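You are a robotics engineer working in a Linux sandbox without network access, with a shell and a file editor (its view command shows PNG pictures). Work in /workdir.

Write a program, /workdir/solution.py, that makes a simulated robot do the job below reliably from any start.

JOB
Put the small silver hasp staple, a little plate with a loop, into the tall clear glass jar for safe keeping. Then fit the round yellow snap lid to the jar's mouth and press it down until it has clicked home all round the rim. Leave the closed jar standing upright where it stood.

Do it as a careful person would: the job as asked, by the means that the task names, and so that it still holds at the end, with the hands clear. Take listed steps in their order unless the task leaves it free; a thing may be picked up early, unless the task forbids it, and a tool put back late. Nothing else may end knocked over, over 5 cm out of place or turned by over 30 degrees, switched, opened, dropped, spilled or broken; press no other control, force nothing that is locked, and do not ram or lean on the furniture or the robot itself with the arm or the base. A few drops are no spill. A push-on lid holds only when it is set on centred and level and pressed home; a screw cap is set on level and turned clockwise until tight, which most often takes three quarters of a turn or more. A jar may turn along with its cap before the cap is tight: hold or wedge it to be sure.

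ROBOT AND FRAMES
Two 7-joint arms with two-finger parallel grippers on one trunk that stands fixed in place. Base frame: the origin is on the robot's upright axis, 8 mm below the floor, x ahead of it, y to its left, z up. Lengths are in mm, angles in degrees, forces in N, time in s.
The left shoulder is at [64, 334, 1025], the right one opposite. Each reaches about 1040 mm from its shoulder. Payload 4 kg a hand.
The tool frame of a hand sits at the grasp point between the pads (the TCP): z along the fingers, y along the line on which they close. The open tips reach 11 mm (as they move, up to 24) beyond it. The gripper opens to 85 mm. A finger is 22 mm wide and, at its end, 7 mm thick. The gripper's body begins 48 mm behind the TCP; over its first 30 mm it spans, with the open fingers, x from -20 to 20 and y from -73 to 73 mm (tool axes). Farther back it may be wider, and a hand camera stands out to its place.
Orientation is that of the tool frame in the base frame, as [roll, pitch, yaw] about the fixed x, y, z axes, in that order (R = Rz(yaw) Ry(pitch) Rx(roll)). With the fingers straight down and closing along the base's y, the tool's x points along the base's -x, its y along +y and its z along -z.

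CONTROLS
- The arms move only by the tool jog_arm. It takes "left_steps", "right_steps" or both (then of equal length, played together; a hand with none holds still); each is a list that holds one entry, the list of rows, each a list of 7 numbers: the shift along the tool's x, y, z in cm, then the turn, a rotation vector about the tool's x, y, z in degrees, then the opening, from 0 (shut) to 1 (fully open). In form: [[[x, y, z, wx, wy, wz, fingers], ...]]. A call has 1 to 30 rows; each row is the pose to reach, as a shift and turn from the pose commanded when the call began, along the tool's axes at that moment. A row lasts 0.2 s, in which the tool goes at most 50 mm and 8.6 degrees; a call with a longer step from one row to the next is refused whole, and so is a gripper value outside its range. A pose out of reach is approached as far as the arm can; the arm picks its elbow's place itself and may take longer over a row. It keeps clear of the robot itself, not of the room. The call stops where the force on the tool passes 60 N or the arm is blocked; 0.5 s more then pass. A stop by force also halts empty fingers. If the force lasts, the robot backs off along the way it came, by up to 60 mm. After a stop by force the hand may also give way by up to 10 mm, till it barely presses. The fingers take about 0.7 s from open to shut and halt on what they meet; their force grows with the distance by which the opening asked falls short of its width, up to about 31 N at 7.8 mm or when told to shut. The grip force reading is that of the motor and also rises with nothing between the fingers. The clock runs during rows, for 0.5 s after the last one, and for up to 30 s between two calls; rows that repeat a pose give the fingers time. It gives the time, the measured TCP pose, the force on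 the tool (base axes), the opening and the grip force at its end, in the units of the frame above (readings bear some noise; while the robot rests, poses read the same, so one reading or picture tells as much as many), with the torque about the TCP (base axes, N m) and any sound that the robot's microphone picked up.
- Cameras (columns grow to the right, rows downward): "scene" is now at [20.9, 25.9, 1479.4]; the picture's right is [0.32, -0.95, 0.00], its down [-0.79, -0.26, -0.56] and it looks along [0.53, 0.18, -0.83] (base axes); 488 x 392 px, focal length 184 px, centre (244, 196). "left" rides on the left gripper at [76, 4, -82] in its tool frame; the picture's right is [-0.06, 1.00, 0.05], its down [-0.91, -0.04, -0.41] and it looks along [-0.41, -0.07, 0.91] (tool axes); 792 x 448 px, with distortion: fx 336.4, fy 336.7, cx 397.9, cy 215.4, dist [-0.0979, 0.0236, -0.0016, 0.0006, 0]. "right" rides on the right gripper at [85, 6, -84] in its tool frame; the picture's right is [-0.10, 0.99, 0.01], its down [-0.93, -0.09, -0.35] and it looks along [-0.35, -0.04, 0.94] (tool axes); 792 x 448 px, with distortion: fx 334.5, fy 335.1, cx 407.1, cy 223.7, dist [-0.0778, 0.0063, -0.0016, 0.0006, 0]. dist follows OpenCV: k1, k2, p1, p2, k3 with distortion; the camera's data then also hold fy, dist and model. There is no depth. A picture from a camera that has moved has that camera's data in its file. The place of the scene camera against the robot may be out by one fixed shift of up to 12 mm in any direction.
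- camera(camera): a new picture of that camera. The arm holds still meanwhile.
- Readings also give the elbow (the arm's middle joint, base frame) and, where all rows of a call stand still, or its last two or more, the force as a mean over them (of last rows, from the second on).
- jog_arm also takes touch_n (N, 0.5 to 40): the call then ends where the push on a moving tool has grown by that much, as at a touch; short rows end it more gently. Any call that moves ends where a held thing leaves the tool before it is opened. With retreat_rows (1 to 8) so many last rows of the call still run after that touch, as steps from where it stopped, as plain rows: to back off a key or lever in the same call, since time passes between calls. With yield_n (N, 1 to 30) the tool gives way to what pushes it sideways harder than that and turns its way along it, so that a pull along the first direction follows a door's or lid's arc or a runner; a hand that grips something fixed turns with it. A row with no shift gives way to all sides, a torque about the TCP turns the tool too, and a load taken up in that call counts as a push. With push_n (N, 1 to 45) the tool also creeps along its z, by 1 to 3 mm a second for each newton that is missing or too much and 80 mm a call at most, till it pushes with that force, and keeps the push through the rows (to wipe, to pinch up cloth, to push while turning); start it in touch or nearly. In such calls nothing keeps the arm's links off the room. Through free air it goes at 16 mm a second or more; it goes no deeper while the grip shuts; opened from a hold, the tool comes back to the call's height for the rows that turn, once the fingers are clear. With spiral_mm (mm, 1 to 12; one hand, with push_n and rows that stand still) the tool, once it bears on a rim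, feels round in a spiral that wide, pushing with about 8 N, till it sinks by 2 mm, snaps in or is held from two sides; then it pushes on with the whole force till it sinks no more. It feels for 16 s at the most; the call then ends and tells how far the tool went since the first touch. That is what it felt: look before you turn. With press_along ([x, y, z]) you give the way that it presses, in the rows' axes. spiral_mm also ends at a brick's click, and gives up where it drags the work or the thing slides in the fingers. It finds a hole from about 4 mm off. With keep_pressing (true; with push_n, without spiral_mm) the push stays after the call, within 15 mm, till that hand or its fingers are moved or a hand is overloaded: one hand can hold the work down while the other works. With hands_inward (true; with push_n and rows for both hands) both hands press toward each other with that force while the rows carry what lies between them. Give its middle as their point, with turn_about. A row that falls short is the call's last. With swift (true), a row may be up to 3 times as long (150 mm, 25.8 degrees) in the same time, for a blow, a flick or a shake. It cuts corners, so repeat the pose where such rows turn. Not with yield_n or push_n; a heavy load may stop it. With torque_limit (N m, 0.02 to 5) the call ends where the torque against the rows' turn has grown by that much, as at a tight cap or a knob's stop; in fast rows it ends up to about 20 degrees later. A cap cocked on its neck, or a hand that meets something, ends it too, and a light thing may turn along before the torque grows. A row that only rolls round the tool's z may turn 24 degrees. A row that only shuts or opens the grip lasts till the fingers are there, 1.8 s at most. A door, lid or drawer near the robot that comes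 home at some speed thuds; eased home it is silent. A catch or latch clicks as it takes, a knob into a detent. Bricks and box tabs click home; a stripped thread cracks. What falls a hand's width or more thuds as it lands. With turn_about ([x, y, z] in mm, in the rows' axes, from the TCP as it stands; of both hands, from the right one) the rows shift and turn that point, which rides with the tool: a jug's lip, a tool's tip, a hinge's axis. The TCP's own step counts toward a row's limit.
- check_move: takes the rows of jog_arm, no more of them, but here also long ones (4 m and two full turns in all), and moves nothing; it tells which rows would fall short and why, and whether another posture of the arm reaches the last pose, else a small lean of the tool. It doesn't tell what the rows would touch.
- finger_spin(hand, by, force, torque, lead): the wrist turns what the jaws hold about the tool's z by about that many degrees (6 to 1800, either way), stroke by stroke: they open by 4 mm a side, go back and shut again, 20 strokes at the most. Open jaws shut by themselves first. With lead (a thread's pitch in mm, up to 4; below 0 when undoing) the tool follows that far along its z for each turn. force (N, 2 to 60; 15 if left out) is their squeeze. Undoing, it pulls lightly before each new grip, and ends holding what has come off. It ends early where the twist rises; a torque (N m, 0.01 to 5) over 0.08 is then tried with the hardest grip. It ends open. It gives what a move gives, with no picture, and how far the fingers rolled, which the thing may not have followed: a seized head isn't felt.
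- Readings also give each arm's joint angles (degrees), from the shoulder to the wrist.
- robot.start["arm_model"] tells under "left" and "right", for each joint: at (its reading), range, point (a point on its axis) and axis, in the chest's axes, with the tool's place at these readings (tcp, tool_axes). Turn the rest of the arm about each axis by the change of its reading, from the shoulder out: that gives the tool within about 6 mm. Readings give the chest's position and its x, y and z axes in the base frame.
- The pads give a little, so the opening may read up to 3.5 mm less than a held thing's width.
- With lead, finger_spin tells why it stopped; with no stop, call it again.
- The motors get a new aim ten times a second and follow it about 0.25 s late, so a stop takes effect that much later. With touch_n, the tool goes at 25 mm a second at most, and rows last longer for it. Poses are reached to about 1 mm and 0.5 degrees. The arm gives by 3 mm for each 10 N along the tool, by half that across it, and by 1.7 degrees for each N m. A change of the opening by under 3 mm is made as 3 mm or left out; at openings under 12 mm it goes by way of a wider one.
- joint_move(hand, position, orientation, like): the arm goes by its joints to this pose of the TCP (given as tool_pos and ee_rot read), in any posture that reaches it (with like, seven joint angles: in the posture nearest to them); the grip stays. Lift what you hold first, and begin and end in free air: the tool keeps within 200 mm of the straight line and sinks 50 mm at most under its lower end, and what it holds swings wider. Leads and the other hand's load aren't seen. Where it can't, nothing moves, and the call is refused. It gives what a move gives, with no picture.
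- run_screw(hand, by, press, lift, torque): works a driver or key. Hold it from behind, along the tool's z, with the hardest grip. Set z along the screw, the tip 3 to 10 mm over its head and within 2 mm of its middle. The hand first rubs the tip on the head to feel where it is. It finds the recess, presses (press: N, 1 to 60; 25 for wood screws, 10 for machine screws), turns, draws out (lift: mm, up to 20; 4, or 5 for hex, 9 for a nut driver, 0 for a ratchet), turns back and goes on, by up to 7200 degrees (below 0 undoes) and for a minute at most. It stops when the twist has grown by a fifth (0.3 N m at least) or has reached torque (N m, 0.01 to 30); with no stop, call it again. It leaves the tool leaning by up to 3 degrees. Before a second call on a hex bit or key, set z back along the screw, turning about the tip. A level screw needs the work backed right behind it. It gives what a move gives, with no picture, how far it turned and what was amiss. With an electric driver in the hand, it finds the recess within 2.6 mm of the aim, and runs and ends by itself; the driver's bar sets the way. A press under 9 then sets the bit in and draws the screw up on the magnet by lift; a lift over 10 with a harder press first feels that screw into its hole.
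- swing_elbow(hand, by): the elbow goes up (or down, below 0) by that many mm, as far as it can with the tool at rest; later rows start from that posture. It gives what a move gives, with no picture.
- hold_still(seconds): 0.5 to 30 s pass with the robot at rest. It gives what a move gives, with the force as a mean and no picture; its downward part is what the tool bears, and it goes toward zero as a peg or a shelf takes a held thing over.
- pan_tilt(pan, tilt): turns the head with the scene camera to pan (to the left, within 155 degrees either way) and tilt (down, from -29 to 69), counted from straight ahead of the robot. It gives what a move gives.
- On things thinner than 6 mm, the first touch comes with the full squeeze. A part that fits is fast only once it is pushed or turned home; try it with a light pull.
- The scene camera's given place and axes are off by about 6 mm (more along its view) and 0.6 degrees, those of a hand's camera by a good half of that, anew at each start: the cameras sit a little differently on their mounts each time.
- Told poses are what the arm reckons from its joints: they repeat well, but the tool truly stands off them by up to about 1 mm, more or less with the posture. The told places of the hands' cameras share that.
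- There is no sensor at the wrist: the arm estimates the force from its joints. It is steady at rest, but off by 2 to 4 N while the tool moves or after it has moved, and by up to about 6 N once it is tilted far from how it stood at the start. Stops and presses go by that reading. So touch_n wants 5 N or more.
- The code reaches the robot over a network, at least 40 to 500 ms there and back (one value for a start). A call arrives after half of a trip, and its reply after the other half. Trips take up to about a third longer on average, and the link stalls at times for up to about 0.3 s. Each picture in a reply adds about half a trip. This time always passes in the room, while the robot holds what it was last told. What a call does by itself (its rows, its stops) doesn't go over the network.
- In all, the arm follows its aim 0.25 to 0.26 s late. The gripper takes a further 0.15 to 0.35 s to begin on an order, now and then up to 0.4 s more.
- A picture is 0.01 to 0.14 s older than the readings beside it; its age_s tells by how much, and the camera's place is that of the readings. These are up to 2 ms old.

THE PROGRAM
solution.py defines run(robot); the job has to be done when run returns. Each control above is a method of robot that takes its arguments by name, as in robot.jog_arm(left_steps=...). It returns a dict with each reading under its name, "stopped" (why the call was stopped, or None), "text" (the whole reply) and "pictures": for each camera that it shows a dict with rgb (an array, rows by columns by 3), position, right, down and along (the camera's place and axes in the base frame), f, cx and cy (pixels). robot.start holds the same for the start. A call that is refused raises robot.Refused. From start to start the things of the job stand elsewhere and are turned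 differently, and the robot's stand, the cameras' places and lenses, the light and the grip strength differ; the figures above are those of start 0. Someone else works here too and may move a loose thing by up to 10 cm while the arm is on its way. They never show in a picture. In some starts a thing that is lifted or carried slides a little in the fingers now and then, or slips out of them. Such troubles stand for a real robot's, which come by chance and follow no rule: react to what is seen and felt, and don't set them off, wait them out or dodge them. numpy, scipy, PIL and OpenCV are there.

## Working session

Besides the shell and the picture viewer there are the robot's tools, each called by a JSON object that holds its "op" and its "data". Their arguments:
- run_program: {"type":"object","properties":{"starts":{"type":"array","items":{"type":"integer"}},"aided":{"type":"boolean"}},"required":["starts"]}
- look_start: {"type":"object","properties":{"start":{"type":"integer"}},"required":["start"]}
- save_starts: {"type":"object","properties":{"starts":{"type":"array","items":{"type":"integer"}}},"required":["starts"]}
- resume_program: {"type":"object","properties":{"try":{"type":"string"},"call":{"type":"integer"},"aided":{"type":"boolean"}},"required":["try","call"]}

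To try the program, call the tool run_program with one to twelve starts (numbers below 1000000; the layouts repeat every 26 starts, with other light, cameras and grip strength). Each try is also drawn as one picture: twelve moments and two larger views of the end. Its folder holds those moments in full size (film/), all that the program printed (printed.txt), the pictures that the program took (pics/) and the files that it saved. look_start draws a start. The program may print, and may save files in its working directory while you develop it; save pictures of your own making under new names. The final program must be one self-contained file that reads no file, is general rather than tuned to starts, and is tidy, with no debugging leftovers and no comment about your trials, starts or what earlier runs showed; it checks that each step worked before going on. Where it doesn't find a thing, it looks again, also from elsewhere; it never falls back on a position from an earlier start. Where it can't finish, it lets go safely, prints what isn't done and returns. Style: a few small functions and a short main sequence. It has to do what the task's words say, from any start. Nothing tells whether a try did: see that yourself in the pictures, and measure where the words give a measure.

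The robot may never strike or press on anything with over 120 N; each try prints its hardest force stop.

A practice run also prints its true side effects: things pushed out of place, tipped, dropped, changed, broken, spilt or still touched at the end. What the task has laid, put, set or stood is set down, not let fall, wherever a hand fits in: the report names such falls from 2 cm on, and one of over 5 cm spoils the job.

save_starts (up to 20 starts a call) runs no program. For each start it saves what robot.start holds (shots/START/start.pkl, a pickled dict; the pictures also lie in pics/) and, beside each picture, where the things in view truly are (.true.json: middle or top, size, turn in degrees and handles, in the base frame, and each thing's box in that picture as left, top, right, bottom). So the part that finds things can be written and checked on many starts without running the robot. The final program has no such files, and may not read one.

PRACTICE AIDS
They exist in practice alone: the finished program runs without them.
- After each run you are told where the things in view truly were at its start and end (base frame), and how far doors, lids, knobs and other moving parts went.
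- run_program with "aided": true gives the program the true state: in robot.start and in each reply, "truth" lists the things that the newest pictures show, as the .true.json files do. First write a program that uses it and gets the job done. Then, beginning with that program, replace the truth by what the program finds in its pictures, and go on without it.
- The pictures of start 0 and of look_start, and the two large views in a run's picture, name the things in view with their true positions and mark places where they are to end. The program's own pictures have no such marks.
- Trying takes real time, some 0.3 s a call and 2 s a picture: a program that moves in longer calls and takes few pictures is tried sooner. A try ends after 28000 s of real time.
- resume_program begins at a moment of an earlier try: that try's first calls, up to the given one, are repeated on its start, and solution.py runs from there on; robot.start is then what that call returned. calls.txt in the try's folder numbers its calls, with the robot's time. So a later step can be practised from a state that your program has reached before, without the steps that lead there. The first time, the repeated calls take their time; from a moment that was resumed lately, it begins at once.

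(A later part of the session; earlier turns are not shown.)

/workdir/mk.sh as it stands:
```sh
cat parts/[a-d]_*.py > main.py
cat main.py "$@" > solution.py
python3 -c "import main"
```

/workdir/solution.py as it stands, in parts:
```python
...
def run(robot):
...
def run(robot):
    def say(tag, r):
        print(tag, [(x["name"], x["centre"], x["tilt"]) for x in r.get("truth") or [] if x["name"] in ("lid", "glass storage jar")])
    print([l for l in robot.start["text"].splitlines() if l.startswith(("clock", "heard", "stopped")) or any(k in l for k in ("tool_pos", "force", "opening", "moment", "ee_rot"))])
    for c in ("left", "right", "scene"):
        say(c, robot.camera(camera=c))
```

```bash
cd /workdir; sh mk.sh; cmp solution.py runs/100_start52083/solution.py && cmp solution.py runs/095_start52058/solution.py && echo "final = tested version"; grep -c "^def run(" solution.py; tail -15 solution.py; cat runs/095_*/printed.txt runs/099_*/printed.txt runs/100_*/printed.txt | sort | uniq -c
```

```text
final = tested version
1


def run(robot):
    arms = Arms(robot)
    scene = Scene(arms)
    stowed = persist(stow_staple, arms, scene)
    if scene.jar_home is not None and not persist(return_jar, arms, scene):
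        print("Not done: the jar is not back in its place.")
    if not stowed:
        print("Not done: the staple is not in the jar, and the lid is not on.")
    elif not persist(close_jar, arms, scene):
        print("Not done: the lid is not pressed home on the jar.")
    else:
        print("Done: the staple is in the jar and the lid has snapped home.")
    arms.move(stance(ASIDE))
     26 Done: the staple is in the jar and the lid has snapped home.
      1 stow_staple: the fingers did not meet the bench at the expected height
      4 stow_staple: the staple has slipped from the fingers
      8 stow_staple: the staple is not seen where it was sought
      2 stow_staple: the staple was not heard to land
```

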